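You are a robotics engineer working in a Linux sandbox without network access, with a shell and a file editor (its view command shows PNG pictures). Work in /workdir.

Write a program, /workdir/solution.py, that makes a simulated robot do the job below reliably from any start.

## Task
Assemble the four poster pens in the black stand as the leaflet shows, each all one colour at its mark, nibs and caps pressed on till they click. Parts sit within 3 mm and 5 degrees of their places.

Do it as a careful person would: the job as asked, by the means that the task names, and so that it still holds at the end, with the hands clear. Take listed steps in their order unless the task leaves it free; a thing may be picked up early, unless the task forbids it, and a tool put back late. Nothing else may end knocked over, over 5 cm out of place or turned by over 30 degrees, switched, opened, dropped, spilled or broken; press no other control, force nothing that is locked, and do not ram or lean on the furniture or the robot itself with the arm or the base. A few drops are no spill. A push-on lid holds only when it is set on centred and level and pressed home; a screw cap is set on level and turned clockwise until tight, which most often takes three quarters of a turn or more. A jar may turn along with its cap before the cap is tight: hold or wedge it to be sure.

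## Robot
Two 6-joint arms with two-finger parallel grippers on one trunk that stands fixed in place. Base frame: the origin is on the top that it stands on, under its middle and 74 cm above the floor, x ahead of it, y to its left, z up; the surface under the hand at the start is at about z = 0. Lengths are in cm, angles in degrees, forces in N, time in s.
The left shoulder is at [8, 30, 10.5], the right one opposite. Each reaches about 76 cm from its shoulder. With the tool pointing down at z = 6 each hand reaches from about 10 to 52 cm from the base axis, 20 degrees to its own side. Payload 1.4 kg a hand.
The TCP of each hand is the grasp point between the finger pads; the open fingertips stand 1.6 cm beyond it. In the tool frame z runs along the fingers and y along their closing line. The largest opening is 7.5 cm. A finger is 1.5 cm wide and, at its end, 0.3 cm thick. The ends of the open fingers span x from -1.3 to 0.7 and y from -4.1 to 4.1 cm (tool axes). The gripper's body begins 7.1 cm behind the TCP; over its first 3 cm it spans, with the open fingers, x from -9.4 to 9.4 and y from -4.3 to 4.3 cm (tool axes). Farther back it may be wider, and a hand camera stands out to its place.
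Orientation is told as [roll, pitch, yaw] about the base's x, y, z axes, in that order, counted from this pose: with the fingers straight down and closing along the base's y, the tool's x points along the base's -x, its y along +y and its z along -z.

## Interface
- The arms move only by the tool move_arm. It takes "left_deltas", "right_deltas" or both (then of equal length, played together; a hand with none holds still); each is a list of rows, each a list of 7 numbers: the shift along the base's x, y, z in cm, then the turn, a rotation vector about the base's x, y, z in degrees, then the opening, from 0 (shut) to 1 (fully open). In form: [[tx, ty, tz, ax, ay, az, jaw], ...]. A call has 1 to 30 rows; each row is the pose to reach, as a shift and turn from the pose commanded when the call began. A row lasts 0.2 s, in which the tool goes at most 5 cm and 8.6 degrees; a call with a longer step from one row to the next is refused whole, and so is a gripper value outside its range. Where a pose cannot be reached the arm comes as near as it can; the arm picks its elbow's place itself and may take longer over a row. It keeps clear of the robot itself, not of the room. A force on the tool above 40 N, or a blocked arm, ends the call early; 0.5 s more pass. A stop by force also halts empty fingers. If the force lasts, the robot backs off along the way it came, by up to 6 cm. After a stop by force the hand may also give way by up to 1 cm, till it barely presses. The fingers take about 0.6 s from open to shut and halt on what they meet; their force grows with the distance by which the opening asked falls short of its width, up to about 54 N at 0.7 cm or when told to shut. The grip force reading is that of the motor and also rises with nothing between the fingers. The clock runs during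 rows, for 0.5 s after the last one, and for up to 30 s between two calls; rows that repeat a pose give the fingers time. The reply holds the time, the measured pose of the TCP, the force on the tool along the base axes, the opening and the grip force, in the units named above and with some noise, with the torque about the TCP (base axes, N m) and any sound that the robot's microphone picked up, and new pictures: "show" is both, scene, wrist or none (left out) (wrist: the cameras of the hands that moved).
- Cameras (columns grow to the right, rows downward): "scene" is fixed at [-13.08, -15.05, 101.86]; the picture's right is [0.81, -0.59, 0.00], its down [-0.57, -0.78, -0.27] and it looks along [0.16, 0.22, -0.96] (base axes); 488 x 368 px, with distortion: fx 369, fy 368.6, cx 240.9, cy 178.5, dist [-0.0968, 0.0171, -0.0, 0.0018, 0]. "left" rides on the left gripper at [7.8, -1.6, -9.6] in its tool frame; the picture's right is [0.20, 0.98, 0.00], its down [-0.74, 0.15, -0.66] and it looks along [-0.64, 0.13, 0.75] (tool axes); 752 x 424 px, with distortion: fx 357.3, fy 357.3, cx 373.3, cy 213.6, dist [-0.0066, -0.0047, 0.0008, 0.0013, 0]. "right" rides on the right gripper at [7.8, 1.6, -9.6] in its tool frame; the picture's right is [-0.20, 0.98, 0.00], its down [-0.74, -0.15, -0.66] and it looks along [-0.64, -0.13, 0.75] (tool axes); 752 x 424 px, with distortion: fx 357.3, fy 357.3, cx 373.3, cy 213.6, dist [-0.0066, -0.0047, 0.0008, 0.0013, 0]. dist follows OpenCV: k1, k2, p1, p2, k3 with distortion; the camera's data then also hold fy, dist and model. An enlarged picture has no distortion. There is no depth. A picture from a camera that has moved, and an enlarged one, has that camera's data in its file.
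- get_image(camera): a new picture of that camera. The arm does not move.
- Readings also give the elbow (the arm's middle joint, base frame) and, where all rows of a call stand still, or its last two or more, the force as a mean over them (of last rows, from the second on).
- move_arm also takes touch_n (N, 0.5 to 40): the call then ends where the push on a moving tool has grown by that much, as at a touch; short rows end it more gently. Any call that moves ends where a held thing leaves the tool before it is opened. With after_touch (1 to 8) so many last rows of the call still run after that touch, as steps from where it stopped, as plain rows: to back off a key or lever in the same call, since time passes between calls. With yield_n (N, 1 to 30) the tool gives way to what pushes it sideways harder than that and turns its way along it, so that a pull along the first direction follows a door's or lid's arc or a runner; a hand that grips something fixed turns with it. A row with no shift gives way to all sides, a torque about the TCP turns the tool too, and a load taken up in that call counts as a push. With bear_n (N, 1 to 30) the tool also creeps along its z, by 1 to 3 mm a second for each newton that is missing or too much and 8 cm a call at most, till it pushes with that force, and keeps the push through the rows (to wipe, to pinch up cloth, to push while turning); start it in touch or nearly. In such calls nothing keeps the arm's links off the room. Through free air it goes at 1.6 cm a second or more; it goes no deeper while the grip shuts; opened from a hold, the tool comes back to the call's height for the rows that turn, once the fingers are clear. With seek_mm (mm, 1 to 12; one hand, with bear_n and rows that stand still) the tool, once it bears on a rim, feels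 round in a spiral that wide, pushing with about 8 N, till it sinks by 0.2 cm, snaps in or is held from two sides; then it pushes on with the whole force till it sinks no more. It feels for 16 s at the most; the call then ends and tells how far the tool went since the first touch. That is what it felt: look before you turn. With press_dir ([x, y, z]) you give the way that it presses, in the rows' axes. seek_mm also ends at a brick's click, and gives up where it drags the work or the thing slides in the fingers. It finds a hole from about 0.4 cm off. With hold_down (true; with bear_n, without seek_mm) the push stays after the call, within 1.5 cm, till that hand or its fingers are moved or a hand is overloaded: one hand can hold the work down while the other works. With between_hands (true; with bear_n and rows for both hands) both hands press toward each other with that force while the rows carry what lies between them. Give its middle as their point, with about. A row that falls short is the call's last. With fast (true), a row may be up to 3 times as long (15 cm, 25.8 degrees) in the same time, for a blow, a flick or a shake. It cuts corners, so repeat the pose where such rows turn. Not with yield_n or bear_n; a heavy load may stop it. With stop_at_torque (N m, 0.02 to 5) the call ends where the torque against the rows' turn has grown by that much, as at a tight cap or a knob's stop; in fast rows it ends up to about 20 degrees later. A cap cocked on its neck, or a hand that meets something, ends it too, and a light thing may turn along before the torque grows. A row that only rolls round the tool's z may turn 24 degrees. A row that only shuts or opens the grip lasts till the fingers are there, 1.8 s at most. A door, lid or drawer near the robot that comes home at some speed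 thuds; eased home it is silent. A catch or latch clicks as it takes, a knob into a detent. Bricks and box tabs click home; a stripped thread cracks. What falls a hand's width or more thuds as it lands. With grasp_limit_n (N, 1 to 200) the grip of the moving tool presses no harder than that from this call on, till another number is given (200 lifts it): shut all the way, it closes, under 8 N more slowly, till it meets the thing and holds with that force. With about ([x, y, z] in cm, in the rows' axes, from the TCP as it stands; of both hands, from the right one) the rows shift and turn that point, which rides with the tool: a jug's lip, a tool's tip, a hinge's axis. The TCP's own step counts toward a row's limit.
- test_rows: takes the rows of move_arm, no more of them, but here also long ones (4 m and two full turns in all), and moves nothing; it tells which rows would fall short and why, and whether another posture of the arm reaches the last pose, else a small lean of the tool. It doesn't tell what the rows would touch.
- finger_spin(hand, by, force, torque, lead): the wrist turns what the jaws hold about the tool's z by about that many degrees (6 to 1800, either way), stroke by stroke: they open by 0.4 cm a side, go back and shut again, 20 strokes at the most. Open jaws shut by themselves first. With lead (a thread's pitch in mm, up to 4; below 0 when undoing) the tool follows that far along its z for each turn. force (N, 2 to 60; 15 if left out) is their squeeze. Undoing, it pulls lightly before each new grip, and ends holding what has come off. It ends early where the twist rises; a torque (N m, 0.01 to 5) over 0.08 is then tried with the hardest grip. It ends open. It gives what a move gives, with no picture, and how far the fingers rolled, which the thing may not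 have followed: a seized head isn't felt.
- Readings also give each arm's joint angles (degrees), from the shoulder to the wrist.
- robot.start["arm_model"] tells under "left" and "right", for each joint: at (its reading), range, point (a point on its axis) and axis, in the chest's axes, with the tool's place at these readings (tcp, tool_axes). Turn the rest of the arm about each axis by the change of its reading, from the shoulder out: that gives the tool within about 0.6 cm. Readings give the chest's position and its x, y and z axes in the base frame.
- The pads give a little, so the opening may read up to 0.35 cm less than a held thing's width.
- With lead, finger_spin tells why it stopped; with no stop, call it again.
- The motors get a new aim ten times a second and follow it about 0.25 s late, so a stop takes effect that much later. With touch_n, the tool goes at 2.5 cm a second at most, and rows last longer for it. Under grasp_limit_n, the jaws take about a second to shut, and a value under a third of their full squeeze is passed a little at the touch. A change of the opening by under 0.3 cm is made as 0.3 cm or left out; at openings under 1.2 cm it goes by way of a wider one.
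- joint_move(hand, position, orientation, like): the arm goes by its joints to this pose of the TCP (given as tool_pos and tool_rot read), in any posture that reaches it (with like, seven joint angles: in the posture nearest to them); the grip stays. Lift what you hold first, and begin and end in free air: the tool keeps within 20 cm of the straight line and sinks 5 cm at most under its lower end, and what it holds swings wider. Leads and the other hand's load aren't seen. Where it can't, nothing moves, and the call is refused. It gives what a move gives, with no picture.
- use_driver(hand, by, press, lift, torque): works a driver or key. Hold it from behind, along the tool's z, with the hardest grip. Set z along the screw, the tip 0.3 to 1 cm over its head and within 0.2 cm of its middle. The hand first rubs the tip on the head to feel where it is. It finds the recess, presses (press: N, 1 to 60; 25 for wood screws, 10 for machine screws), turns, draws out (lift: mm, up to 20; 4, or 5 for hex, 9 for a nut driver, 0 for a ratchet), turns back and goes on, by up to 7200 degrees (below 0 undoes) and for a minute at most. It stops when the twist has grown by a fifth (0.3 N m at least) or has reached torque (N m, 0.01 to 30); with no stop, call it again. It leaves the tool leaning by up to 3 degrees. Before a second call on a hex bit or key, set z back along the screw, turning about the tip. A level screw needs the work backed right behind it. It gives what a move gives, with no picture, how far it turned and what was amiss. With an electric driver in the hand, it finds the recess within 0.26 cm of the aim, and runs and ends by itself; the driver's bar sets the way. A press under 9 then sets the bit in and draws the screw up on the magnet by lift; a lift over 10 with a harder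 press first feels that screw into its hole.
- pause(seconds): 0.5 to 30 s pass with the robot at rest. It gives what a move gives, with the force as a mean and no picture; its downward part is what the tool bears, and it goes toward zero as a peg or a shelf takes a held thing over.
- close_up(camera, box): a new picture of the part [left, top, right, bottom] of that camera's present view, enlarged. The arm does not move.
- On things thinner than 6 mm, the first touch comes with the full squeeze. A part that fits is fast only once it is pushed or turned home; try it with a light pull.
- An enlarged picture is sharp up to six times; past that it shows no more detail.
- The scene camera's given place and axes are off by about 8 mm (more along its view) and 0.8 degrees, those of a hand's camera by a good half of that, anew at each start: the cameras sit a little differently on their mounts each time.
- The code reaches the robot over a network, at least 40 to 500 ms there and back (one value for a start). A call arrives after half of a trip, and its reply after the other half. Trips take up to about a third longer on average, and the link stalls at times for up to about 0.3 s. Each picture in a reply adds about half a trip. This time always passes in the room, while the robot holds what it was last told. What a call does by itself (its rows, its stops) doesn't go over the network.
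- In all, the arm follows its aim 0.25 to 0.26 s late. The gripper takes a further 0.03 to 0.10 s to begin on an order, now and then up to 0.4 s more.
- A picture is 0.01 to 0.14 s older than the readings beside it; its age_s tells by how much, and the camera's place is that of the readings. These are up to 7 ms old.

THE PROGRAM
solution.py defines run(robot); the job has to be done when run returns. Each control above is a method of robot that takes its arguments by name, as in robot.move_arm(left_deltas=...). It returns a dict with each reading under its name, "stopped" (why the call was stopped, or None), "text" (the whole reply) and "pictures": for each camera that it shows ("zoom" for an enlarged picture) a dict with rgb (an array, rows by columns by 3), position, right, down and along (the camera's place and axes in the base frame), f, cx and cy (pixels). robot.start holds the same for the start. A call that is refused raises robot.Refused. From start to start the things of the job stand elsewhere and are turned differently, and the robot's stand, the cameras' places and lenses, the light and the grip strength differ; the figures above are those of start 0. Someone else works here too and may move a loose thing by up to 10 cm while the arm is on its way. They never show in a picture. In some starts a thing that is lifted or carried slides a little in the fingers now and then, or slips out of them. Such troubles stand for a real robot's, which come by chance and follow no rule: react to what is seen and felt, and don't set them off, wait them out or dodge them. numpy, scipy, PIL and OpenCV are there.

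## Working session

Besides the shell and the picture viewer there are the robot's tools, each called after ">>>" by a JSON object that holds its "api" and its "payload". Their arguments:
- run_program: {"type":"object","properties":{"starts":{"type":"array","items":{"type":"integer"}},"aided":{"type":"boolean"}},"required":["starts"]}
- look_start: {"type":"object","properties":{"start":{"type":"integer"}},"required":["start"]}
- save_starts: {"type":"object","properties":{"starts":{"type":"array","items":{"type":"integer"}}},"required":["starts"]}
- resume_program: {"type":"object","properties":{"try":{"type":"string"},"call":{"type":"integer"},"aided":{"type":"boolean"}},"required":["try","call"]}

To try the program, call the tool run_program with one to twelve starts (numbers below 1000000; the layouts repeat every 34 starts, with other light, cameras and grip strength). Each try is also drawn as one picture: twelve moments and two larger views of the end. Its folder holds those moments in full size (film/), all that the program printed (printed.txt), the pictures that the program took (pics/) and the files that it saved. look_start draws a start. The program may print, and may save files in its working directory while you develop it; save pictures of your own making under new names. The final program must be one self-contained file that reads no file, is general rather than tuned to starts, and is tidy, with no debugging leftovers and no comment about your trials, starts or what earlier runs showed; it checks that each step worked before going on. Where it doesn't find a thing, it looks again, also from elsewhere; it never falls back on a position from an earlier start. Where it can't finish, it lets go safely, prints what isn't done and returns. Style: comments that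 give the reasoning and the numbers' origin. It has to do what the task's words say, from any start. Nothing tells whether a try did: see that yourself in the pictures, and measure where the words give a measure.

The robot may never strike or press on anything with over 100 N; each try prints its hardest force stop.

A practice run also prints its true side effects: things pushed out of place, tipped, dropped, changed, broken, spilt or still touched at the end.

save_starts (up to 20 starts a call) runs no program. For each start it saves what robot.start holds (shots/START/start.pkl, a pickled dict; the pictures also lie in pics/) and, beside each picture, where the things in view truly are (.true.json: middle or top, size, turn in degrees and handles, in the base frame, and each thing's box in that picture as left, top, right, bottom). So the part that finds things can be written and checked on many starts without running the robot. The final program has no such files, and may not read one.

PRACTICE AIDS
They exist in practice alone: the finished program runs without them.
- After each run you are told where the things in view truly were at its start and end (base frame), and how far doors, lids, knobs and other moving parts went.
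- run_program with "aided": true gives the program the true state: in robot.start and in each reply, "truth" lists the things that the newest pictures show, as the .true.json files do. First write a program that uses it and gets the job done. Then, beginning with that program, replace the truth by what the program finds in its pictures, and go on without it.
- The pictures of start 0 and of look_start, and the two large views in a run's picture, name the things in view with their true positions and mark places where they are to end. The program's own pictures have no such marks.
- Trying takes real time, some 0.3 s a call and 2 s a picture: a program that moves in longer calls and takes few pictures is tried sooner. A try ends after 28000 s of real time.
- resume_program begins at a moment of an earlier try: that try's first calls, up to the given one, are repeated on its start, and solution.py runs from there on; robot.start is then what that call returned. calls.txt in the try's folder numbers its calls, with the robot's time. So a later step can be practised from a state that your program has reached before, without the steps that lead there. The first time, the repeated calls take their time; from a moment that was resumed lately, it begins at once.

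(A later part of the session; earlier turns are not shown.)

```bash
cd /workdir; cat src/70_grips.py
```

```text
# ------------------------------------------------------------------------------------------------
# Grips. The part's axis lies between the pads; the fingers may lean from along it (0) to across it.
# ------------------------------------------------------------------------------------------------

# For each shape: its radius where it is held, that stretch of its length, and the heights down to
# which the fingers may come, the best first. They leave free what goes into a hole, and keep off the nib's flange.
HOLDS = {BARREL: (0.9, 3.2, 9.2, [6.8, 5.2, 3.6]), CORE: (0.58, 2.8, 7.8, [5.6, 4.2, 2.8]),
         NIB: (0.68, 1.1, 2.4, [1.4, 1.24]), CAP: (0.975, 0.2, 3.75, [1.5, 0.7, 2.3])}
# At this lean the wrist is right above the part, so that pressing does not bend it.
BEST_LEAN = 13
TIP_CORNERS = [[FINGER_BACK[0], 0, FINGER_Z[0]], [FINGER_FRONT, 0, FINGER_Z[0]]]
FINGER_ENDS = np.array([ball[:3] for ball in hand_balls("left", 0.001) if ball[2] > -1.5])
PAD_RIM = np.array([[x, 0, z] for z in np.linspace(1.6, -1.6, 33) for x in np.linspace(finger_at(z)[0], FINGER_FRONT, 12)])


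def fitting_grips(shape):
    """Grips with which a part can be put in: the tool's poses in its frame, leans, widths and costs."""
    waist, low, high, feet = HOLDS[shape]
    lean, reach, rank = grid(np.arange(BEST_LEAN - 102, 92, 6), np.arange(-1.5, 1.6, 0.12), range(len(feet))).T
    tools = shift(reach[:, None] * X) @ turn(1, -lean) @ FINGERS_DOWN @ shift(-FINGERTIP)
    pad = carry(tools, PAD_RIM)
    tools[:, 2, 3] += np.take(feet, rank.astype(int)) - np.where(abs(pad[..., 0]) < 0.8, pad[..., 2], 9).min(1)
    # The line of contact should be long, and well inside the pad.
    x, _, z = np.moveaxis(carry(inverse(tools), np.linspace(low, high, 60)[:, None] * Z), -1, 0)
    inside = np.min([1.6 - z, z + 2, FINGER_FRONT - x, 0.75 * (x - finger_at(z)[0])], 0)
    contact = ramp(inside, 0, 0.45).mean(1) * (high - low)
    cost = 2 * ramp(contact, 1.1, 0.3) + ramp(contact, 2.2, 0) + abs(lean - BEST_LEAN) / 30
    # The camera has to see the part's foot and what is below it: its picture ends 10 degrees off the
    # tool's z. The top of a long part must stay out of the gripper's body.
    x, _, z = np.moveaxis(carry(inverse(tools), [-1.5 * Z, shape.length * Z]), -1, 0)
    sight = np.degrees(np.arctan2(7.8 - x[:, 0], 9.6 + z[:, 0]))
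    cost += ramp(sight, 19, 13) + 0.6 * rank
    good = (contact > 0.35) & (sight > 13) & (z[:, 1] > -4.5)
    return tools[good], lean[good], np.full(good.sum(), 2 * waist), cost[good]


def rough_grips(shape):
    """Grips that only have to lay a part down elsewhere: across it, aslant, or end to end."""
    top = HOLDS[shape][2]
    leans, heights, depths = np.r_[-120:-30:10, 50:140:10], np.linspace(0.4, top - 0.4, 5), [1.25, 1.0, 0.7, 0.4]
    slants = [-55, -35, 35, 55] + [-75, 75] * (shape in (NIB, CAP))
    rows = [grid([0], leans, heights, depths, [0]), grid(slants, leans[leans % 20 == 10], heights[1:-1], depths[:3], [0])]
    if shape in (NIB, CAP):
        rows.append(grid([-90, 90], [90], [top / 2], [1.35, 1.1, 0.8, 0.5], [0.45, 0.2, -0.1, -0.45]))
    if shape is NIB:  # when its flange lies against something, there is still room beside its plug
        rows.append(grid([0], leans, [-0.3, -0.1, 0.1], depths, [0]))
    slant, lean, height, depth, aside = np.vstack(rows).T
    tools = shift(height[:, None] * Z) @ turn(0, slant) @ turn(1, -lean) @ FINGERS_DOWN @ shift(-np.c_[aside, 0 * aside, depth])
    # The fingers have to span all of the part that is between them, or within 2 mm of that.
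    x, y, z = np.moveaxis(carry(inverse(tools), shape.skin), -1, 0)
    between = (x > finger_at(z)[0] - 0.2) & (x < FINGER_FRONT + 0.2) & (z < FINGERTIP[2] + 0.2)
    low, high = np.where(between, y, 9).min(1), np.where(between, y, -9).max(1)
    # Down at the table the hand can lean 33 degrees to the side of its rail, and 43 to that of its camera.
    rail = 90 - lean % 180
    cost = abs(rail) / 60 + 2 * ramp(abs(rail + 5), 30, 45) + ramp(depth, 0.9, 1.4) + abs(2 * height / top - 1) + abs(aside)
    # A part that is taken aslant swings round as the fingers shut, and may slip away.
    cost += np.where(abs(slant) < 90, abs(slant) / 16, 1.5 * (shape is NIB)) + ramp(height, 0.4, -0.3)
    return tools @ shift((low + high)[:, None] / 2 * Y), lean, high - low, cost


GRIPS = {(shape, rough): (rough_grips if rough else fitting_grips)(shape) for shape in SHAPES for rough in (False, True)}


def raised(at, height):
    return shift(np.multiply.outer(height, Z)) @ at


def stretch(arm, at):
    """The cost of working far from the shoulder, where the joints' friction moves the hand most."""
    return 2 * ramp(length(at[:2, 3] - [6, 30 * SIDES[arm.side]]), 30, 70)


@dataclasses.dataclass
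class Pick:
    """A way to take a part."""

    arm: Arm
    rough: bool
    lean: float
    tool: np.ndarray
    off: np.ndarray  # the shift from that pose to where the hand waits
    opening: float
    width: float  # the opening and the part's pose in the tool frame, once the fingers have shut
    held: np.ndarray
    cost: float
    onward: tuple = ()  # the goal for which it was planned, and from how far above it is reached
    interim: bool = False  # the part is only to be put down elsewhere


def pressing(arm, q, place, force):
    """The joints are springs: with this command they push straight down at place, and not to the side."""
    return q + torques(arm.true_links(q), place, -force * Z) / STIFFNESS


def can_press(tool):
    """Fingers that lie across the pen cannot press: the wrist would give way."""
    return angle_between(tool[:3, 2], -Z) < 35


def cramped(space, q, place):
    """The cost of pressing from postures in which the robot would not take the command for a firm push."""
    command = pressing(space.arm, q, place, 30)
    return 5 * ramp(np.minimum(space.from_barred(command), joint_room(command) / 3 + 1), 0.8, -0.8)


def way_off(arm, part, tools):
    """The shifts that take open fingers clear of a part: up or, if a pen is too tall for that, sideways."""
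    # The hand may sag by a centimetre on arrival; and a part that is lifted has to leave its hole.
    above = part.shape.hull(part.pose)[:, 2].max() - carry(tools, TIP_CORNERS)[..., 2].min(-1) + 1.5
    up, aside = np.maximum(above, part.shape.sunk + 1.3)[..., None] * Z, 0.2 * Z - 3 * unit(tools[..., :3, 0] * [1, 1, 0])
    return np.where(part.fitted & (arm.room(arm.joints_for(shift(up) @ tools))[..., None] < 3), aside, up)


def surroundings(cell, part):
    """A function that gives, for clouds of points, the distance from the table and from what is near the part.

    What seems to cut into the part must be that much farther off."""
    hull = part.shape.hull(part.pose)
    gaps = [(solid, solid.distance(hull).min()) for solid in cell.solids([part])]
    near = [(solid, min(gap, 0) * (gap > -0.45 and abs(part.pose[2, 2]) < 0.9)) for solid, gap in gaps if gap < 7]
    return lambda points: np.min([solid.distance(points).min(-1) - cut for solid, cut in near] + [points[..., 2].min(-1)], 0)


def picks(cell, arm, part, rough, near=None):
    """Yields the best pick for each slope of the fingers, the likeliest first; near limits them to one hand pose."""
    grips, leans, widths, costs = GRIPS[part.shape, rough]
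    slopes = np.unique(grips[:, :3, :3].round(3), axis=0, return_inverse=True)[1].ravel()
    upright = abs(part.pose[2, 2]) > 0.9
    spin, number = grid(np.arange(0, 360, 15 if upright else 6), np.arange(len(grips))).astype(int).T
    tools = along(part.pose[:3, 2], part.pose[:3, 3]) @ turn(2, spin) @ grips[number]
    usable = (abs(tools[:, 2, 1]) < 0.23) & (tools[:, 2, 2] < -0.3) & (carry(tools, TIP_CORNERS)[..., 2].min(1) > 0.05)
    spin, number, tools = spin[usable], number[usable], tools[usable]
    off = way_off(arm, part, tools)
    room = np.minimum(arm.room(arm.joints_for(tools)), arm.room(arm.joints_for(shift(off) @ tools)))
    cost = costs[number] + ramp(room, 15, 3) + 5 * abs(tools[:, 2, 1]) + stretch(arm, part.pose) + length(off[:, :2])
    usable = room > 2
    if near is None:  # a grip that came to nothing is not the first choice again
        cost += sum(1.5 * ramp(length(step_between(old, tools)[:, 3:]), 40, 10) for old in part.tried)
    else:
        apart = length(step_between(near.tool, tools)[:, 3:])
        usable &= (apart < 25) & (rough | (abs(leans[number] - near.lean) < 13)) & (angle_between(off, near.off) < 30)
        cost += apart / 8
    # The gaps between the part and the two fingers; in a tight spot one or both have to be small.
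    gaps = [(0.65, 0.65), (0.35, 0.35)] if upright else list(itertools.product((0.65, 0.35, 0.2, 0.05), repeat=2))
    distance = surroundings(cell, part)
    for slope in sorted(set(slopes[number[usable]]), key=lambda slope: cost[usable & (slopes[number] == slope)].min()):
        rows, options = np.flatnonzero(usable & (slopes[number] == slope)), []
        if upright:  # nothing limits the depth of the grip, so the best few will do
            rows = rows[costs[number[rows]] <= np.sort(np.unique(costs[number[rows]]))[:3][-1]]
        for a, b in gaps:
            beside, openings = tools[rows] @ shift(Y * (a - b) / 2), widths[number[rows]] + a + b
            points = carry(beside, FINGER_ENDS + np.sign(FINGER_ENDS) * Y * openings[:, None, None] / 2)
            # Raised a little, the fingers' clearance is that to the sides and not that to what is below.
            touch, side = distance(points), distance(points + 0.35 * Z)
            play = np.minimum(side, min(a, b))
            total = cost[rows] + 4 * ramp(play, 0.35, 0) + 0.5 * ramp(min(a, b), 0.65, 0.05) + 0.3 * ramp(touch, 0.15, 0)
            options += [(total[k], rows[k], openings[k], beside[k]) for k in np.flatnonzero((touch > 0.02) & (side > 0.04))]
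        # The hand's body fares much the same in all options with one spin.
        options = list({spin[option[1]]: option for option in sorted(options, key=lambda option: -option[0])}.values())
        if not options:
            continue
        total, row, opening, tool = map(np.array, zip(*options))
        q, waiting = arm.joints_for(tool), arm.joints_for(shift(off[row]) @ tool)
        space = cell.space(arm, opening.max(), [part], other_at=parked(cell.other(arm).side))
        body = np.minimum(space.clearance(q, fingertips=False), space.clearance(waiting, fingertips=part.fitted))
        total += 2 * ramp(body, 1.5, 0.4) + (cramped(space, q, part.pose[:3, 3]) if part.fitted else 0)
        k = np.where(body > 0.4, total, np.inf).argmin()
        row, grip = row[k], number[row[k]]
        if body[k] > 0.4:
            yield Pick(arm, rough, leans[grip], tool[k], off[row], opening[k], widths[grip],
                       inverse(turn(2, spin[row]) @ grips[grip]), total[k])


def placings(cell, arm, part, held, width, goal, rise):
    """The best tool pose that puts the held part at goal, coming from rise cm above; and its cost."""
    tools = goal @ turn(2, np.arange(0, 360, 10)) @ inverse(held)
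    q = arm.joints_for(raised(tools[:, None], np.array([0, rise / 2, rise])))
    room = arm.room(q).min(1)
    tools, q, room = tools[room > 1], q[room > 1], room[room > 1]
    if not len(tools):
        return None, np.inf
    pen = [other for other in cell.parts.values() if other.colour == part.colour and other.fitted]
    space = cell.space(arm, width + 1, [part] + pen, other_at=parked(cell.other(arm).side))
    clear = space.clearance(q.reshape(-1, 6)).reshape(-1, 3).min(1)
    # The camera should see the place past the other pens.
    eyes = (raised(tools, rise) @ arm.mount)[:, :3, 3]
    mouth, others = carry(goal, circle(Z * (rise - 1.5), 1.0, 8)[0]), cell.solids([part] + pen)
    hidden = np.array([free > 0.2 and in_shadow(mouth, eye, others, 0.1).mean() for eye, free in zip(eyes, clear)])
    cost = 2 * ramp(clear, 1.8, 0.4) + 1.5 * ramp(room, 20, 4) + 3 * hidden + 1.5 * stretch(arm, goal) + abs(q[:, 0, 4]) / 90
    # The grip that comes about differs a little from the planned one, so plans should not go to the limits.
    cost += 4 * ramp(clear, 0.7, 0.2) + 4 * ramp(room, 6, 1)
    cost[clear <= 0.2] = np.inf
    if part.shape in (NIB, CAP) and goal[2, 3] > STAND_SIZE[2] and can_press(tools[0]):
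        cost += cramped(space, q[:, 0], goal[:3, 3])
    return tools[cost.argmin()], cost.min()


def plan(cell, part, onward=(), rough=False, near=None):
    """The cheapest pick (from which the part can go onward) or None; and the cost of it all."""
    best, best_cost = None, np.inf
    for arm in [near.arm] if near else cell.arms:
        for pick in picks(cell, arm, part, rough, near):
            if pick.cost > best_cost + 1.5:
                break
            # If one arm's move of the part was not enough, the other arm may reach a better spot.
            cost = pick.cost + 0.3 * (abs(arm.q - parked(arm.side)).max() < 8) + 2 * (rough and arm is part.mover)
            if cost < best_cost and onward:
                cost += placings(cell, arm, part, pick.held, pick.width, *onward)[1]
            if cost < best_cost:
                best, best_cost = dataclasses.replace(pick, onward=onward), cost
    note("plan", part.name, "rough" * rough, best and '%s lean %d open %.2f cost %.2f %.2f' % (best.arm.side, best.lean, best.opening, best.cost, best_cost), best and best.held[:3, 3])
    return best, best_cost


# ------------------------------------------------------------------------------------------------
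# Shoves. Where a part lies too tight for a grip, the shut fingertips push it into the open.
# ------------------------------------------------------------------------------------------------

SHOVE_LENGTH, SHOVE_HOVER = 4.0, 3.5


def shove_lines(cell, part):
    """Strokes that do not drive the part into anything: the fingertips' start, the way and a cost."""
    skin, balls = carry(part.pose, part.shape.skin[::3]), part.shape.balls(part.pose)
    floor = np.r_[part.shape.middle(part.pose)[:2], skin[:, 2].min()]
    starts = floor + grid(*[np.arange(-6, 6, 0.2)] * 2, [0.3])
    gap = KDTree(skin[:, :2]).query(starts[:, :2])[0]
    starts = starts[(gap > 0.3) & (gap < 0.9) & (surroundings(cell, part)(starts[:, None]) > 0.25)]
    # What the part lies on is not in its way.
    solids = [solid for solid in cell.solids([part]) if floor[2] < 0.7 or solid.distance(floor[None] - 0.3 * Z)[0] > 0]
    for heading in range(0, 360, 15):
        frame = shift(floor) @ turn(2, heading)
        moved = balls[:, :3] + np.arange(SHOVE_LENGTH)[:, None, None] * frame[:3, 0]
        room = np.min([(solid.distance(moved) - balls[:, 3]).min(1) for solid in solids], 0)
        ahead, aside, _ = np.moveaxis((skin - starts[:, None]) @ frame[:3, :3], -1, 0)
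        hits = ((ahead > 0) & (ahead < 1.2) & (abs(aside) < 0.2)).any(1) & (aside.min(1) < -0.1) & (aside.max(1) > 0.1)
        for k in cell.random.permutation(np.flatnonzero(hits & (room.min() > room[0] - 0.15)))[:10]:
            # A stroke far off the middle only swings the part round.
            cost = 2 * abs(aside[k].mean()) / np.ptp(aside[k]) + 4 * ramp(room[-1], 2.5, 0) + cell.random.uniform(0, 1)
            yield starts[k], SHOVE_LENGTH * frame[:3, 0], cost


def plan_shove(cell, part, near=None):
    """The cheapest shove (arm, tool pose, way) or None; near limits it to the slope of an earlier one."""
    spin, lean, tilt = cell.random.uniform([0, -30, -25], [360, 40, 25], (1000, 3)).T
    hands = near[1][None] if near else turn(2, spin) @ turn(1, -lean) @ turn(0, tilt) @ FINGERS_DOWN
    hands = pose(hands[:, :3, :3]) @ shift(-FINGERTIP)
    hands = raised(hands, -carry(hands, TIP_CORNERS)[..., 2].min(1))
    distance, ends, best, best_cost = surroundings(cell, part), carry(hands, FINGER_ENDS), None, np.inf
    spaces = [cell.space(arm, 0, [part], parked(cell.other(arm).side)) for arm in (near[:1] if near else cell.arms)]
    for start, way, cost in sorted(shove_lines(cell, part), key=lambda line: line[2]):
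        if cost > best_cost - 0.5:
            break
        steps = start + np.array([SHOVE_HOVER * Z, 0 * way, way / 2, way, way + SHOVE_HOVER * Z])
        play = np.min([distance(ends + steps[1])] + [solid.distance(ends + steps[1]).min(1) for solid in part.solids()], 0)
        k = np.flatnonzero(play > 0.03)
        k = k[distance(ends[k] + steps[2:4, None, None]).min(0) > 0.03]
        tools = shift(steps) @ hands[k, None]
        for space in spaces:
            arm, q = space.arm, space.arm.joints_for(tools)
            hidden = behind_hand(carry(inverse(tools[:, 0]), part.shape.hull(part.pose)[::7]), arm.mount[:3, 3], 0).mean(1)
            total = cost + 3 * ramp(play[k], 0.25, 0) + 4 * hidden + stretch(arm, part.pose) + angle_between(hands[k, :3, 2], -Z) / 40
            rows = cell.random.permutation(np.flatnonzero((arm.room(q).min(1) > 4) & (total < best_cost)))[:40]
            body = space.clearance(q[rows].reshape(-1, 6), fingertips=False).reshape(-1, len(steps)).min(1)
            total = total[rows] + np.where(body > 0.4, 3 * ramp(body, 1.5, 0.4), np.inf)
            if total.min(initial=np.inf) < best_cost:
                best, best_cost = (arm, tools[rows[total.argmin()], 1], way), total.min()
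    note("plan shove", part.name, best and best[0].side, best_cost, best and best[2])
    return best
```

```bash
cd /workdir; sed -n 1,290p src/80_job.py
```

```text
# ------------------------------------------------------------------------------------------------
# The assembly
# ------------------------------------------------------------------------------------------------

# For each shape: what it goes into or onto, the height of its foot over that one's foot when it is
# home, and how far above that the two first meet. The barrel's height counts from the table.
SEATS = {BARREL: (None, HOLE_FLOOR, STAND_SIZE[2] - HOLE_FLOOR), CORE: (BARREL, 0.35, 8.85),
         NIB: (BARREL, 8.4, 0.8), CAP: (NIB, 1.08, 3.0)}
HOVER = 1.8  # above the meeting place: more than the arm sags, plus the calibration's error
CORE_DEPTH = 5.0  # the fingers cannot follow the core into the barrel; from there it slides home
CARRY_FORCE, ROUGH_FORCE = 30, 12
AWKWARD = 8  # the cost of a plan for a nib that lies in the open is about 7
RISKY = 5.5  # the cost of a rough grip with a finger that has a millimetre to spare
PATIENCE = 10  # tries for each part


def between_pads(held):
    """The nearest pose (tool frame) that flat pads allow: the axis in their middle plane."""
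    return shift(held[:3, 3] * [1, 0, 1]) @ turn(1, np.degrees(np.arctan2(held[0, 2], held[2, 2])))


def upright_at(tool, held, place):
    """The tool pose nearest to this one in which the held part stands upright at place."""
    now = tool @ held
    axis = np.cross(now[:3, 2], Z)
    straight = twist(np.r_[0, 0, 0, unit(axis) * angle_between(now[:3, 2], Z)]) @ now
    return pose(straight[:3, :3], place) @ inverse(held)


def steady_fit(views, part, start, prior, solids, spread, others):
    """The part's fit; if much of its outline is missing there, the best one from the other starts.

    A shaded side can make a part look thin, so that its sides suit a wrong distance; but its ends do not."""
    fit = fit_part(views, part, start, solids, spread, 0.5, prior)
    if fit.found < 0.8:
        note_fit("doubt", views[-1], part, fit)
        fits = [fit_part(views, part, other, solids, spread, 0.4) for other in others]
        better = [new for new in fits if new.found > fit.found + 0.1 and new.ends > fit.ends
                  and new.found * new.count > fit.found * fit.count]
        fit = max(better, key=lambda new: new.found**2 * new.count, default=fit)
    return fit


class Insertion:
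    """Puts the held part into or onto its place, guided by the hand's camera."""

    def __init__(self, job, arm):
        self.job, self.arm, self.part, self.base = job, arm, arm.part, job.base_of(arm.part)
        self.entry, self.gripped = SEATS[self.part.shape][2], arm.held
        self.planned = self.sighted = None  # the tool's pose with the part at its goal; the base as first seen

    def over_seat(self, height):
        """The tool's pose in which the held part is this high above where it first meets its place."""
        return upright_at(self.planned, self.arm.held, self.job.seat(self.part) + (self.entry + height) * Z)

    def aim(self, first):
        """Measures the held part and its place in one picture, so that the arm's errors cancel."""
        job, arm, part = self.job, self.arm, self.part
        mouth, hiding = job.seat(part) + self.entry * Z, part.solids(arm.tool @ arm.held)
        views = [arm.look()] if first else []
        anchored = first and job.anchor(views, STAND, hiding)
        shown = [part.shape.hull(arm.tool @ arm.held), circle(mouth, 1, 8)[0]] + [mouth - 3.5 * Z] * bool(self.base)
        views.append(arm.frame(np.vstack(shown), 0.9))
        seen = self.sight_base(views, hiding, anchored) if self.base else job.anchor(views, STAND, hiding, 0.3)
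        if first and not seen:
            job.stand_in_doubt = True
            raise Trouble("the place for the %s is not where it was" % part.name)
        # The part may have slid or swung between the pads.
        view, grip = views[-1], shift(carry(inverse(arm.held), [FINGERTIP / 2])[0] * Z)
        last = view.tool @ arm.held
        others = [last @ grip @ shift(slid * Z) @ turn(1, swing) @ inverse(grip)
                  for slid, swing in grid([-1.4, -0.7, 0, 0.7], [-20, -12, -5, 0, 5, 12, 20])]
        fit = steady_fit([view], part, last, view.tool @ self.gripped, job.solids(), [0.3, 0.2, 0.3, 2, 3], others)
        note_fit("held", view, part, fit)
        note("   moved in hand", untwist(inverse(last) @ fit.pose), "off", fit.pose[:3, 3] - job.seat(part))
        if fit.found > 0.5:
            arm.held = inverse(view.tool) @ fit.pose
            if first or length(fit.pose[:3, 3] - last[:3, 3]) > 0.25:
                self.gripped = arm.held

    def sight_base(self, views, hiding, anchored):
        """Measures the part that is to take the held one. Against the leaflet's pens a fit may go astray."""
        base, first = self.base, self.sighted is None
        spread = [0.1, 0.1, 0.03, 0.3, 0.3] if not first else [0.15, 0.15, 0.05, 1, 1] if anchored else [0.4, 0.4, 0.15, 1, 1]
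        across = unit(np.cross(base.pose[:3, 3] - views[-1].camera[:3, 3], Z))
        others = [shift(aside * across + up * Z) @ base.pose for aside, up in grid([-0.9, -0.45, 0, 0.45, 0.9], [-0.4, 0, 0.4])]
        fit = steady_fit(views, base, base.pose, self.sighted, self.job.solids([base]) + hiding, spread, others)
        note_fit("target", views[-1], base, fit)
        note("   moved", untwist(inverse(base.pose) @ fit.pose))
        seen = fit.found > 0.55 and fit.count > 20
        base.pose = fit.pose if seen else base.pose
        if first or length(base.pose[:3, 3] - self.sighted[:3, 3]) > 0.25:
            self.sighted = base.pose
        return seen or anchored  # if it is hard to make out, the stand tells where it is

    def enter(self, depth, aside):
        """Lowers the held part by up to 0.8 cm past the rim of its place; False if that is in its way.

        The sooner a rim is felt, the less it shifts the part; but a cap's wide mouth finds its way."""
        slack = 0.6 if self.part.shape is CAP else 0.24
        for height in np.linspace(0.1, -min(depth, 0.8), 4):
            goal = shift(aside) @ self.over_seat(height)
            if self.arm.slide(goal)[2] < -slack and (self.arm.bearing or self.arm.slide(goal)[2] < -slack):
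                return False
        return True

    def sink(self, depth):
        """Lowers the held part on to this depth, and lets its place guide it; False if it sticks."""
        arm = self.arm
        for _ in range(12):
            left = -arm.miss(self.over_seat(-depth))[2]
            if left < 0.24 or arm.bearing:
                break
            arm.slide(upright_at(arm.tool, arm.held, (arm.tool @ arm.held)[:3, 3] - min(left, 0.7) * Z))
        return left < 0.7

    def search_pattern(self):
        """Offsets to try in turn, in a widening spiral.

        Seen from the side, a part's distance is known from its size alone: that scatters by 0.2 cm, and
        makes the part go too far by as much. So then the spiral is drawn out along the line of sight."""
        sight = (self.arm.tool @ self.arm.held)[:3, 3] - (self.arm.tool @ self.arm.mount)[:3, 3]
        side_on, ahead = ramp(angle_between(sight, -Z), 50, 70), unit(sight * [1, 1, 0])
        step = self.job.random.choice([-137, 137])  # the golden angle spreads the tries evenly
        for attempt, further in enumerate([-0.2, -0.45, 0.05, -0.7, 0.3, -0.3, -0.05, -0.55, 0.2, -0.2, -0.8, 0.45]):
            a, b, _ = carry(turn(2, step * (attempt - 2)), [0.09 * np.sqrt(max(attempt - 1, 0)) * X])[0]
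            yield (a + side_on * (further - a)) * ahead + b * (1 - 0.6 * side_on) * np.cross(Z, ahead)

    def make(self):
        job, arm, part = self.job, self.arm, self.part
        goal, rise = job.way_in(part)
        self.planned, cost = placings(job, arm, part, arm.held, arm.opening, goal, rise)
        if cost == np.inf:
            raise Trouble("the hand has no room to put the %s in" % part.name)
        job.go(arm, arm.joints_for(raised(self.planned, rise)))
        self.aim(True)
        arm.snapped = False
        arm.settle(self.over_seat(0.9), (0.3, 0.3), 3)
        # The wrist is too soft to slide a part that has caught on the rim, so it lifts off and tries anew.
        # Going steadily down keeps the joints' friction on one side, and the errors small.
        deepest = 0
        for attempt, aside in enumerate(self.search_pattern()):
            above = arm.command
            for height in (0.6, 0.35):
                arm.slide(shift(aside) @ self.over_seat(height))
            self.aim(False)
            depth = self.entry - (0.1 if part.shape is BARREL else 0.25)
            if part.shape is CORE:
                depth = min(CORE_DEPTH, carry(inverse(arm.held), PAD_RIM)[:, 2].min() - 0.4)
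            if self.enter(depth, aside) and self.sink(depth):
                part.fitted = True
                note("in", aside, (arm.tool @ arm.held)[:3, 3] - job.seat(part), arm.force, "ahead", ((arm.tool @ arm.held)[:3, 3] - job.seat(part)) @ unit(((arm.tool @ arm.held)[:3, 3] - (arm.tool @ arm.mount)[:3, 3]) * [1, 1, 0]))
                return
            note("blocked")
            deepest = max(deepest, arm.miss(self.over_seat(0))[2])
            arm.play(np.linspace(arm.command, above, 4)[1:])
            arm.slide(self.over_seat(1.0))
            if part.shape is CAP and attempt == 4 and deepest < 0.7:  # its mouth could not miss the nib's tip so often
                arm.held, arm.interim, part.certainty = CAP.end_for_end(arm.held), True, 0.5
                raise Trouble("the %s is upside down" % part.name)
        part.certainty = 0
        raise Trouble("the %s does not go in" % part.name)


class Job(Cell):
    stand_in_doubt, last_trouble = False, None

    def base_of(self, part):
        return self.parts.get((SEATS[part.shape][0], part.colour))

    def seat(self, part):
        """Where the part's foot is to end. A pen may lean a little, so its top is what counts."""
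        _, height, entry = SEATS[part.shape]
        if part.shape is BARREL:
            return carry(self.stand, [[SLOT_X[part.colour], HOLE_Y, height]])[0]
        return carry(self.base_of(part).pose, [(height + entry) * Z])[0] - entry * Z

    def way_in(self, part):
        """The part's pose where the fingers let go, and how far above that it hovers."""
        entry = SEATS[part.shape][2]
        depth = 2.5 if part.shape is CORE else entry
        return shift(self.seat(part) + (entry - depth) * Z), depth + HOVER

    def seats(self, part):
        """A part that got lost may have come to rest in its own place."""
        base = self.base_of(part)
        return super().seats(part) + ([shift(self.seat(part))] if base and base.fitted and part.shape is not CORE else [])

    def inspect(self, arm, part):
        """Measures a resting part, and its near neighbours, from the waiting hand."""
        marks = sorted([STAND] + self.racks,
                       key=lambda mark: length((self.stand if mark is STAND else mark.top)[:2, 3] - part.pose[:2, 3]))
        wide = arm.look()
        anchored = any(self.anchor([wide], mark) for mark in marks[:2])
        hull = part.shape.hull(part.pose)
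        near = [other for other in self.parts.values() if other is not part and not other.fitted
                and any(solid.distance(hull).min() < 2 for solid in other.solids())]
        view = arm.frame(np.vstack([other.shape.hull(other.pose) for other in [part] + near]), 1.0)
        solids = self.solids([part])
        fit = fit_part([view], part, part.pose, solids, reach=0.6)
        if fit.merit < SURE[part.shape] and not part.fitted:
            note_fit("doubt", view, part, fit)
            unknown = unexplained(view, self.screens(), [other for other in self.parts.values() if other is not part])
            fit = max([fit] + [found for found, _ in self.finds(view, part, unknown, solids)], key=lambda fit: fit.merit)
        note_fit("inspect", view, part, fit)
        at = fit.pose if part.fitted else self.rested(view, part, fit.pose)
        if fit.merit < SURE[part.shape] - 0.15 or at is None:
            if part.fitted:  # the stand tells where it should be, and the fingers will tell if it is
                return
            part.lose(part.pose)
            raise Trouble("the %s is not where it was" % part.name)
        # So near, the part's size tells its distance as well as an anchor does, and better than the calibration.
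        correct([view], shift((0.5 if anchored else 1) * (at - fit.pose)[:3, 3]))
        note("   rested", (at - fit.pose)[:3, 3])
        part.move_to(at)
        if abs(at[2, 2]) < 0.9 or part.certainty < 1:
            part.pose = part.weigh(part.pose, way_round(view, part, part.pose, solids))
        for other in near:
            fit = fit_part([view], other, other.pose, self.solids([other]), reach=0.6)
            note_fit("near", view, other, fit)
            if fit.merit > SURE[other.shape] and (at := self.rested(view, other, fit.pose)) is not None:
                other.move_to(at)

    def reach_for(self, arm, goal, off):
        """Takes the fingers from where they wait to the part; if one lands on something, they try again a little aside."""
        for aside in (0, 0.15, -0.15, 0.3, -0.3):
            tool, waiting = goal @ shift(aside * Y), arm.command
            for share in np.linspace(1, 0, int(length(off)) + 2)[1:]:
                arm.settle(shift(share * off) @ tool, (0.25, 0.4) if share else (0.18, 0.12), 4)
                if arm.bearing:
                    break
            if arm.miss(tool)[2] > -0.35:
                return
            note("landed", arm.miss(tool), arm.force)
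            arm.play(np.linspace(arm.command, waiting, 5)[1:])
            arm.settle(shift(off) @ tool, (0.4, 0.5), 2)
        raise Trouble("the fingers do not get down")

    def grasp(self, part, pick, force):
        """Shuts the fingers on a part; gives the pick as it was finally made."""
        arm = pick.arm
        part.tried.append(pick.tool)
        self.go(arm, arm.joints_for(shift(pick.off) @ pick.tool))
        arm.set_jaw(pick.opening)
        self.inspect(arm, part)
        arm.interim = pick.interim
        pick = plan(self, part, pick.onward, pick.rough, pick)[0]
        if pick is None:
            raise Trouble("the %s needs another grip" % part.name)
        note("pick lean %d open %.2f cost %.2f" % (pick.lean, pick.opening, pick.cost))
        arm.set_jaw(pick.opening)
        self.reach_for(arm, pick.tool, pick.off)
        arm.set_jaw(0, grasp_limit_n=force)
        note("grip", arm.opening, arm.reply[arm.side + "_gripper_force"], arm.miss(pick.tool))
        # The pads give by up to 0.35 cm; in a rough grip the part may settle in any way.
        least, most = (HOLDS[part.shape][0], pick.width + 0.35) if pick.rough else (pick.width - 0.38, pick.width + 0.15)
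        if not least < (width := arm.opening) < most:
            arm.set_jaw(pick.opening)
            self.back_off(arm, part)
            if part.fitted and width < least:
                part.lose(part.pose)
            raise Trouble("the fingers missed the %s" % part.name)
        arm.part = part
        arm.held = pick.held if width > 2 * part.shape.radius + 0.1 and pick.rough else between_pads(inverse(arm.tool) @ part.pose)
        return pick

    def shove(self, part):
        """Pushes a lying part into the open, if there is a way; in any case it has to be found anew."""
        shove = plan_shove(self, part) if part.pose[2, 2] < 0.9 else None
        if shove:
            arm = shove[0]
            self.make_way(arm)
            arm.set_jaw(0)
            self.travel(arm, arm.joints_for(raised(shove[1], SHOVE_HOVER)))
            self.inspect(arm, part)
            shove = plan_shove(self, part, shove)
        part.lose(part.pose)
        if shove:
            arm, tool, way = shove
            self.reach_for(arm, tool, SHOVE_HOVER * Z)
            for share in np.linspace(0, 1, 7)[1:]:
                if length(arm.slide(shift(share * way) @ tool)) > 0.9:  # something is in the way
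                    break
            arm.slide(raised(arm.tool, SHOVE_HOVER))

    def choose(self, part):
        """A pick for putting the part in or, if all of those are awkward, for laying it down elsewhere."""
        if part.pose[0, 3] > NEAR_EDGE - 7:  # it has rolled far, and the hand needs room round it
            self.edge = max(self.edge, part.pose[0, 3] + 10)
```

```bash
cd /workdir; sed -n 291,550p src/80_job.py
```

```text
        pick, cost = plan(self, part, self.way_in(part))
        if cost > AWKWARD and part.moves < PATIENCE:
            rough, rough_cost = plan(self, part, rough=True)
            options = [(rough, AWKWARD + 0.7 * rough_cost + 2 * part.moves)]
            if part.shape is CAP and part.pose[2, 2] < 0.9:  # stood up, it can be taken from above
                options += [plan(self, part, (shift(top + 0.6 * Z), 2.4)) for top in self.pedestals(part)]
            interim, interim_cost = min(options, key=lambda option: option[1])
            pick = dataclasses.replace(interim, interim=True) if interim_cost < cost else pick
        # A part that lies tight waits till its neighbours are gone; then shoves and risky grips take turns.
        if pick is None or pick.rough and pick.cost > RISKY and part.failures % 3 < 2:
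            if part.failures:
                self.shove(part)
            raise Trouble("there is no grip for the %s" % part.name)
        return pick

    def fetch(self, part):
        """Gives the arm that holds the part, fit to be put in."""
        while not (arm := self.holder(part)) or arm.interim:
            if arm:
                self.put_down(arm)
                continue
            pick = self.choose(part)
            pick = self.grasp(part, pick, ROUGH_FORCE if pick.rough else CARRY_FORCE)
            part.pose, start = None, pick.arm.tool
            for share in (1 / 3, 2 / 3, 1):
                pick.arm.slide(shift(share * pick.off) @ start)
        return arm

    def pedestals(self, part):
        """The top of the tall rack, once that is empty: up there the hand can lean 12 degrees more."""
        others = [other.shape.hull(other.pose) for other in self.parts.values() if other.pose is not None and other is not part]
        return [rack.top[:3, 3] for rack in self.racks
                if rack.height == RACK_HEIGHTS[1] and not any(rack.under(hull).any() for hull in others)]

    def free_spots(self, arm, part):
        """Open patches of the table round the racks, near to the arm but not too near to the robot."""
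        row = [self.stand[1, 3]] + [rack.top[1, 3] for rack in self.racks]
        spots = grid(np.arange(14, 30, 1.5), np.arange(min(row) - 19, max(row) + 19, 1.5), [1])
        room = np.min([solid.distance(spots) for solid in self.solids()], 0)
        worth = np.minimum(room, part.shape.length / 2 + 5) - abs(spots[:, 0] - 22) / 6 - [stretch(arm, shift(spot)) for spot in spots]
        for _ in range(4):
            yield spots[worth.argmax()] - Z
            worth[length(spots - spots[worth.argmax()]) < 9] = -99

    def ways_down(self, arm):
        """Yields poses of the held part on free spots, each with the tool's pose and a cost; easy ones first.

        The last 0.6 cm are gone by feel; from an awkward grip the part has to fall a little."""
        part, shape = arm.part, arm.part.shape
        spots = [*self.pedestals(part), *self.free_spots(arm, part)]
        for lift in (0.6, 1.1, 1.7, 2.5, 3.5):
            stances = [(0, 0)] * (lift < 1) + [(shape.lying[0], heading) for heading in range(0, 360, 30)]
            options = []
            for spot, (tilt, heading) in itertools.product(spots, stances):
                goal = shift(spot) @ turn(2, heading) @ turn(1, tilt) @ shift(-Z * shape.length / 2)
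                goal = raised(goal, spot[2] - shape.hull(goal)[:, 2].min())
                tool, cost = placings(self, arm, part, arm.held, arm.opening, raised(goal, lift), 2.4)
                cost = cost / 3 + lift + length(spot - arm.tool[:3, 3]) / 60 + 5 * (shape is CORE and tilt == 0)  # it topples easily
                options += [(cost + self.random.uniform(0, 1.5) * (tilt > 0) - spot[2] / 4, goal, tool, cost)] * int(cost < np.inf)
            yield from [option[1:] for option in sorted(options, key=lambda option: option[0])[:30]]

    def put_down(self, arm):
        """Sets the held part down on the table, where it is easy to take again."""
        part, best = arm.part, (np.inf, None, None)
        for count, (goal, tool, cost) in enumerate(self.ways_down(arm)):
            part.pose, part.tried, arm.part = goal, [], None
            best = min(best, (cost + min(plan(self, part, self.way_in(part))[1], 25), goal, tool), key=lambda option: option[0])
            part.pose, arm.part = None, part
            if best[0] < AWKWARD - 2 + count / 3:
                break
        cost, goal, tool = best
        if tool is None:
            raise Trouble("there is no room to put the %s down" % part.name)
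        note("put down", part.name, goal[:3, 3], goal[:3, 2], cost, (tool @ arm.held)[2, 3] - goal[2, 3])
        self.go(arm, arm.joints_for(raised(tool, 2.4)))
        for height in (1.5, 0.7, 0.1, -0.3, -0.6, -0.8):
            if not arm.bearing:
                arm.slide(raised(tool, height))
        self.release(arm)
        part.pose, part.moves, part.mover = goal, part.moves + 1, arm

    def press(self, arm):
        """Pushes straight down on the held part, harder step by step, till it snaps."""
        part = arm.part
        arm.set_jaw(0, grasp_limit_n=200)
        rest = arm.command
        for force in range(6, 50, 3):
            if arm.snapped or arm.force > 35:  # the robot stops at 40 N
                break
            lead = pressing(arm, arm.q, self.seat(part), force) - arm.q
            if not arm.play(np.linspace(arm.command, rest + lead, 3)[1:]):
                break
            note("press", force, (arm.tool @ arm.held)[:3, 3] - self.seat(part), arm.reply[arm.side + "_ft_force"])
        arm.play(np.linspace(arm.command, rest, 5)[1:])
        part.clicked = arm.snapped

    def back_off(self, arm, part):
        """Takes the open fingers clear of the part, as far as the arm can."""
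        start, off = arm.tool, way_off(arm, part, arm.tool)
        for share in (1 / 3, 1, 1):
            goal = shift(share * off) @ start
            if arm.room(arm.joints_for(goal)) < 0 or length(arm.slide(goal)) < 0.6 and share == 1:
                break

    def release(self, arm):
        part, arm.part = arm.part, None
        part.pose = arm.tool @ arm.held
        arm.play([arm.q + 0.3 * (arm.command - arm.q)], jaw=arm.opening + 1.2)
        self.back_off(arm, part)

    def check(self, arm, part):
        """Looks whether the part is in its place; if the hand's view does not show it, from other sides."""
        shown = self.base_of(part) if part.shape is CORE else part
        part.pose, wides = shift(self.seat(part)), []
        hull = np.vstack([shown.shape.hull(shown.pose), part.pose[:3, 3] - Z])
        for _ in range(3):
            wides.append(self.look_over(hull[::7], wides, (16, 26)) if wides else arm.look())
            self.anchor(wides[-1:], STAND)
            views = [wides[-1], wides[-1].arm.frame(hull, 1.0)]
            fit = fit_part(views, shown, shown.pose, self.solids([shown]), [0.2, 0.2, 0.5, 2, 2])
            note_fit("check", views[-1], shown, fit)
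            note("   off", fit.pose[:3, 3] - self.seat(shown))
            if fit.found > 0.55 and fit.count > 20 and length(fit.pose[:3, 3] - self.seat(shown)) < 0.8:
                shown.pose = fit.pose
                return
            if part.shape in (NIB, CAP):  # it has snapped, or else the fingers will feel for it
                return
        part.lose(part.pose)
        self.stand_in_doubt = True
        raise Trouble("the %s is not in its place" % part.name)

    def holder(self, part):
        return next((arm for arm in self.arms if arm.part is part), None)

    def advance(self, part):
        """Takes a part from wherever it is to its place, and presses it home if it is one that snaps."""
        if self.stand_in_doubt:
            self.find_stand_again()
            self.stand_in_doubt = False
        if part.sought:
            self.search(part)
            part.fitted = length(part.pose[:3, 3] - self.seat(part)) < 0.8 and part.pose[2, 2] > 0.99
        if not part.fitted:
            arm = self.fetch(part)
            Insertion(self, arm).make()
            if part.shape in (NIB, CAP) and (arm.snapped or can_press(arm.tool)):
                self.press(arm)
            self.release(arm)
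            self.check(arm, part)
        if not self.done(part):
            pick = plan(self, part)[0]
            if pick is None:
                raise Trouble("there is no grip to press the %s with" % part.name)
            arm = pick.arm
            arm.snapped = False
            self.grasp(part, pick, 200)
            self.press(arm)
            self.release(arm)
            self.check(arm, part)
        if not self.done(part):
            raise Trouble("the %s did not snap" % part.name)

    def done(self, part):
        return part.fitted and (part.clicked or part.shape in (BARREL, CORE))

    def recover(self):
        """After a trouble: notes what has slipped out, and lifts the hands off the work."""
        for arm in self.arms:
            if arm.part:
                arm.play([arm.command] * 4)  # empty fingers have shut by then
                if arm.part.fitted:
                    self.release(arm)
                elif arm.opening < HOLDS[arm.part.shape][0]:
                    note("lost", arm.part.name, arm.tool[:3, 3])
                    arm.part.lose(arm.tool)
                    arm.part = None
            for _ in range(4):
                up = raised(arm.tool, 1.2)
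                if self.space(arm, arm.opening).clearance(arm.q)[0] > 1 or arm.room(arm.joints_for(up)) < 0:
                    break
                arm.slide(up)

    def attempt(self, step, *arguments):
        """Runs a step; after a trouble the hands are made safe, and False is given."""
        try:
            step(*arguments)
            return True
        except (Trouble, ValueError) as trouble:  # the latter from a fit to a picture that shows too little
            note("TROUBLE", trouble, "" if isinstance(trouble, Trouble) else traceback.format_exc())
            self.last_trouble = trouble
            with contextlib.suppress(Trouble):
                self.recover()
            return False

    def stage(self, shape):
        """One step of the leaflet, for all pens that have come this far."""
        before = SHAPES[:SHAPES.index(shape)]
        parts = [self.parts[shape, colour] for colour in range(4) if all(self.done(self.parts[s, colour]) for s in before)]
        while left := [part for part in parts if not self.done(part) and part.failures < PATIENCE]:
            # A part that gave trouble comes last: its neighbours may make room.
            part = min(left, key=lambda part: (part.failures, part.pose is None or part.pose[2, 2] < 0.9))
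            # While it is in the hand it gets a second chance; after that, a new grip.
            if self.attempt(self.advance, part) or self.holder(part) and self.attempt(self.advance, part):
                continue
            part.failures += 1
            part.trouble = self.last_trouble
            self.empty_hands()

    def empty_hands(self):
        """Puts down what is held; if no way to a free spot is found, then right below."""
        for arm in self.arms:
            for step in (self.put_down, self.put_down, self.put_down, self.let_go):
                if arm.part:
                    self.attempt(step, arm)

    def let_go(self, arm):
        """Lowers the held part as far as there is room, and opens the fingers there."""
        part, space = arm.part, self.space(arm, arm.opening)
        for _ in range(40):
            if arm.bearing or space.clearance(arm.joints_for(raised(arm.tool, -0.7)))[0] < 0:
                break
            arm.slide(raised(arm.tool, -0.7))
        self.release(arm)
        part.lose(part.pose)

    def work(self):
        for step in (self.measure_mounts, self.discover_stand, self.calibrate_on_stand, self.find_furniture, self.find_parts):
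            if not any(self.attempt(step) for _ in range(5)):
                return
        note("SURVEYED", [part.name for part in self.parts.values() if part.pose is None], dump_stage(self, "survey"))
        for shape in SHAPES:
            self.stage(shape)
            note("STAGE DONE", shape.name, dump_stage(self, shape.name))
        # What was wedged in may be free, now that the other parts are gone.
        for part in self.parts.values():
            part.failures = min(part.failures, PATIENCE - 3)
        for shape in SHAPES:
            self.stage(shape)

    def finish(self):
        """Folds the empty hands away, and tells what is not done."""
        self.empty_hands()
        for arm in sorted(self.arms, key=lambda arm: -abs(arm.q - parked(arm.side)).max()):
            any(self.attempt(self.travel, arm, parked(arm.side)) for _ in range(3))
        undone = [part for part in self.parts.values() if not self.done(part)]
        if not self.surveyed:
            print("Nothing is assembled: %s." % self.last_trouble)
        for part in undone if self.surveyed else ():
            print("Not done: the %s (%s)." % (part.name, part.trouble or "the step before it is not done"))
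        if not undone:
            print("All four pens are assembled.")


def run(robot):
    job = Job(robot)
    job.work()
    job.finish()
```

```bash
cd /workdir; cat tmp/i7.py; cat dev/tr.sh; cat dev/worlds.py; cat tmp/c5.py; ls runs/036_start91; grep -n -i "leant\|would meet\|STOP" runs/036_start91/log.txt | head; cat dev/ed.py
```

```text
exec(open('/workdir/dev/worlds.py').read())
import re
for f in sorted(glob.glob('/workdir/runs/0[23]*/log.txt')):
    L=open(f).read().split('\n')
    idx=[i for i,l in enumerate(L) if l.startswith('STOP') and 'meet the other' in l]
    if not idx: continue
    try: D=pickle.load(open(f.replace('log.txt','state.pkl'),'rb'))
    except Exception: continue
    T=[t for t in D['trace'] if len(t)>3]
    seen=set()
    for k,t in enumerate(T):
        if abs((t[1]-t[2])).max()>6 and any(0<=i-t[3]<=3 for i in idx):
            side=t[0];o='left' if side=='right' else 'right'
            if tuple(t[2].round()) in seen: continue
            seen.add(tuple(t[2].round()))
            oq=next((u[2] for u in T[k::-1] if u[0]==o),parked(o))
            fr=links(o,oq);me=links(side,t[2]);hand,arm=arm_balls(me,hand_balls(side,1.5))
            j=[fr[i][:3,3] for i in (1,2,3)]
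            out=[]
            for nm_,(c,r) in (('hand',hand),('links',arm)):
                old=min((s.distance(c)-r).min() for s in arm_solids(fr,7.2))
                d=[capsule(a,b,0).distance(c)-r for a,b in zip(j,j[1:])];i=np.argmin(np.min(d,0))
                out.append((nm_,round(old,1),round(np.min(d),1),round(float(length(c[i]-j[1])-r[i]),1),carry(inverse(me[6]),c[i:i+1])[0].round(1),carry(inverse(fr[1]),c[i:i+1])[0].round(1)))
            print(f[14:26],side,t[2].round(),oq.round(),*out,sep='\n    ')
#!/bin/bash
# troubles with the plan before them
for d in "$@"; do echo "== $d"; grep -n "^plan\|TROUBLE\|STOP\|^put down\|^lost\|moved \[\|NO WAY\|^blocked" $d/log.txt | grep -v ":   moved" | cut -c1-130 | awk '{ n=$0; sub(/^[0-9]+:/,"",n); if (n ~ /^plan/) {p=$0; b=0} else if (n ~ /^blocked/) {b++; if (b==3) {print p " BLOCKED3"; }} else { if (p!="") print p; p=""; print $0 } }' | sed 's/ *\[[^]]*\]$//'; done
exec(open('/workdir/dev/ana.py').read())
nm={'barrel':'pen barrel','core':'ink core','nib':'pen nib','cap':'pen cap'}
def paths():
    P={}
    for f in sorted(glob.glob('/workdir/runs/02[5-8]_*/state.pkl'))+sorted(glob.glob('/workdir/runs/029_*/state.pkl')): P[int(f.split('start')[1].split('/')[0])%34]=f
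    return P
def offset(cell):
    return np.median([carry(p.pose,[p.shape.length/2*Z])[0]-cell.truth[COLOURS[p.colour]+' '+nm[p.shape.name]]['centre'] for p in cell.parts.values() if p.pose is not None and COLOURS[p.colour]+' '+nm[p.shape.name] in cell.truth],0)
def light(path):
    n=int(path.split('start')[1].split('/')[0])%34
    D=pickle.load(open(path,'rb'));cell=Job(fake.Fake(n));set_calib(cell,D['calib']);cell.truth={t['name']:t for t in fake.Fake(n).start['truth']};cell.surveyed=True
    return cell
def world(n):
    if n in (4,7,25,17):
        cell=light('/workdir/runs/%s_start%d/survey.pkl'%('020' if n==17 else '021',n));m=offset(cell)
    else:
        D=pickle.load(open('/workdir/tmp/world%d.pkl'%n,'rb'));cell=Job(fake.Fake(n));set_calib(cell,D['calib']);m=D['offset'];cell.surveyed=True
        cell.truth={t['name']:t for t in fake.Fake(n).start['truth']}
        if n in (0,9): cell.racks=[r if r.height<2 else Rack(shift([19.99,36.34,2.4] if n==0 else [18.45,65.72,2.4])@pose(r.top[:3,:3])@turn(2,-2*(n==0))) for r in cell.racks]
    S=shift(-m*[1,1,0]);cell.stand=S@cell.stand;cell.racks=[Rack(S@r.top) for r in cell.racks];cell.leaflet=Box(S@cell.leaflet.pose,cell.leaflet.half*2,.3)
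    for a in cell.arms: a.base=S@a.base;a.q=parked(a.side);a.command=a.q.copy()
    for p in cell.parts.values():
        p.sought=False
        if p.pose is not None: p.pose=S@p.pose
        else: print('from truth',n,p.name);p.pose=shift(np.array(cell.truth[COLOURS[p.colour]+' '+nm[p.shape.name]]['centre'])-p.shape.length/2*Z)
    return cell
exec(open('/workdir/dev/worlds.py').read())
class Stop(Exception): pass
def chain(cell,part):
    s=''
    for _ in range(5):
        try: pk=cell.choose(part)
        except Trouble: return s+'NOGRIP',False
        arm=pk.arm
        for a in cell.arms: a.q=parked(a.side)
        arm.q=arm.joints_for(shift(pk.off)@pk.tool)
        if not pk.interim:
            c=placings(cell,arm,part,pk.held,pk.width,*cell.way_in(part))[1]
            s+='%s%d %.1f+%.1f'%(arm.side[0],pk.lean,pk.cost,c)
            return (s if part.moves or pk.cost+c>7 else ''),True
        arm.part=part;arm.held=pk.held;arm.opening=pk.width-.1;part.pose=None;s+='%s%s%d(%.1f)'%('R' if pk.rough else 'S',arm.side[0],pk.lean,pk.cost)
        def go(a,goal):
            w=cell.space(a,a.opening).path(a.q,goal,cell.random)
            if w is None: raise Trouble('NOWAY')
            a.q=goal;top=max(a.true_tool(np.linspace(x,y,10))[:,2,3].max() for x,y in zip(w,w[1:]));cell.top=top
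        cell.go=go;arm.slide=lambda *a,**k:None
        def release(a): a.part=None
        cell.release=release
        try: cell.put_down(arm)
        except Trouble as e: return s+str(e),False
        s+='^%d>(%d,%d%s%s) '%(cell.top,*part.pose[:2,3],' rack'*int(part.pose[2,3]>2.2),' up'*int(part.pose[2,2]>.9))
    return s+'LOOP',False
for t in sys.argv[1:]:
    n=int(t);cell=world(n%34);t0=time.process_time();row=[]
    if n>=34:
        r=np.random.default_rng(n);S=shift([*r.normal(size=2)*.5,0])
        for a in cell.arms: a.base=S@a.base
    for shape in SHAPES:
        left=[cell.parts[shape,c] for c in range(4)];seen=set()
        left.sort(key=lambda p:p.pose[2,2]<.9)
        while left:
            p=left.pop(0)
            if p.pose[2,2]<.9:
                s,ok=chain(cell,p)
                if s=='NOGRIP' and p not in seen: seen.add(p);left.append(p);continue
                if s: row.append('%s%s:%s'%(p.name[0],shape.name[:3],s))
            for a in cell.arms: a.part=None
            p.pose=shift(cell.seat(p));p.fitted=True
    print(n,'%ds'%(time.process_time()-t0),' | '.join(row),flush=True)
barrel.pkl
calls.txt
cap.pkl
core.pkl
film
film.png
log.txt
nib.pkl
pics
printed.txt
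solution.py
state.pkl
survey.pkl
1:  TEXT right hand out of reach, approached as far as the arm can: row 11 (row 11: the arm would meet the other arm; short by 1.3 cm and 3.0 degrees)
2:  TEXT the right forearm leant on something, up to 5 N
3:STOP ['right hand out of reach, approached as far as the arm can: row 11 (row 11: the arm would meet the other arm; short by 1.3 cm and 3.0 degrees)'] None [ 73.39  41.73  41.07  74.04 -13.63 100.62]
4:  TEXT right hand out of reach, approached as far as the arm can: row 1 (row 1: the arm would meet the other arm; short by 1.8 cm and 6.0 degrees)
5:STOP ['right hand out of reach, approached as far as the arm can: row 1 (row 1: the arm would meet the other arm; short by 1.8 cm and 6.0 degrees)'] None [ 73.39  41.73  41.07  74.04 -13.63 100.62]
6:  TEXT right hand out of reach, approached as far as the arm can: row 1 (row 1: the arm would meet the other arm; short by 1.8 cm and 6.0 degrees)
7:STOP ['right hand out of reach, approached as far as the arm can: row 1 (row 1: the arm would meet the other arm; short by 1.8 cm and 6.0 degrees)'] None [ 73.39  41.73  41.07  74.04 -13.63 100.62]
def sub(f,*pairs):
    s=open(f).read()
    for a,b in zip(pairs[::2],pairs[1::2]):
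        assert a in s,(f,a)
        s=s.replace(a,b)
    open(f,'w').write(s)
def cut(f,a,b,new):
    s=open(f).read();i=s.index(a);j=s.index(b,i) if b else len(s);open(f,'w').write(s[:i]+new+s[j:])
```

```bash
cd /workdir; grep -l -i "leant" runs/*/log.txt runs/*/printed.txt runs/*/*.txt 2>/dev/null | sort -u; grep -c "would meet" runs/03[0-9]*/log.txt | grep -v ":0"; df -h . | tail -1
```

```text
runs/036_start91/log.txt
runs/030_start40/log.txt:2
runs/030_start43/log.txt:4
runs/032_start108/log.txt:6
runs/036_start91/log.txt:6
/dev/vda        252G   13G   69G  16% /
```

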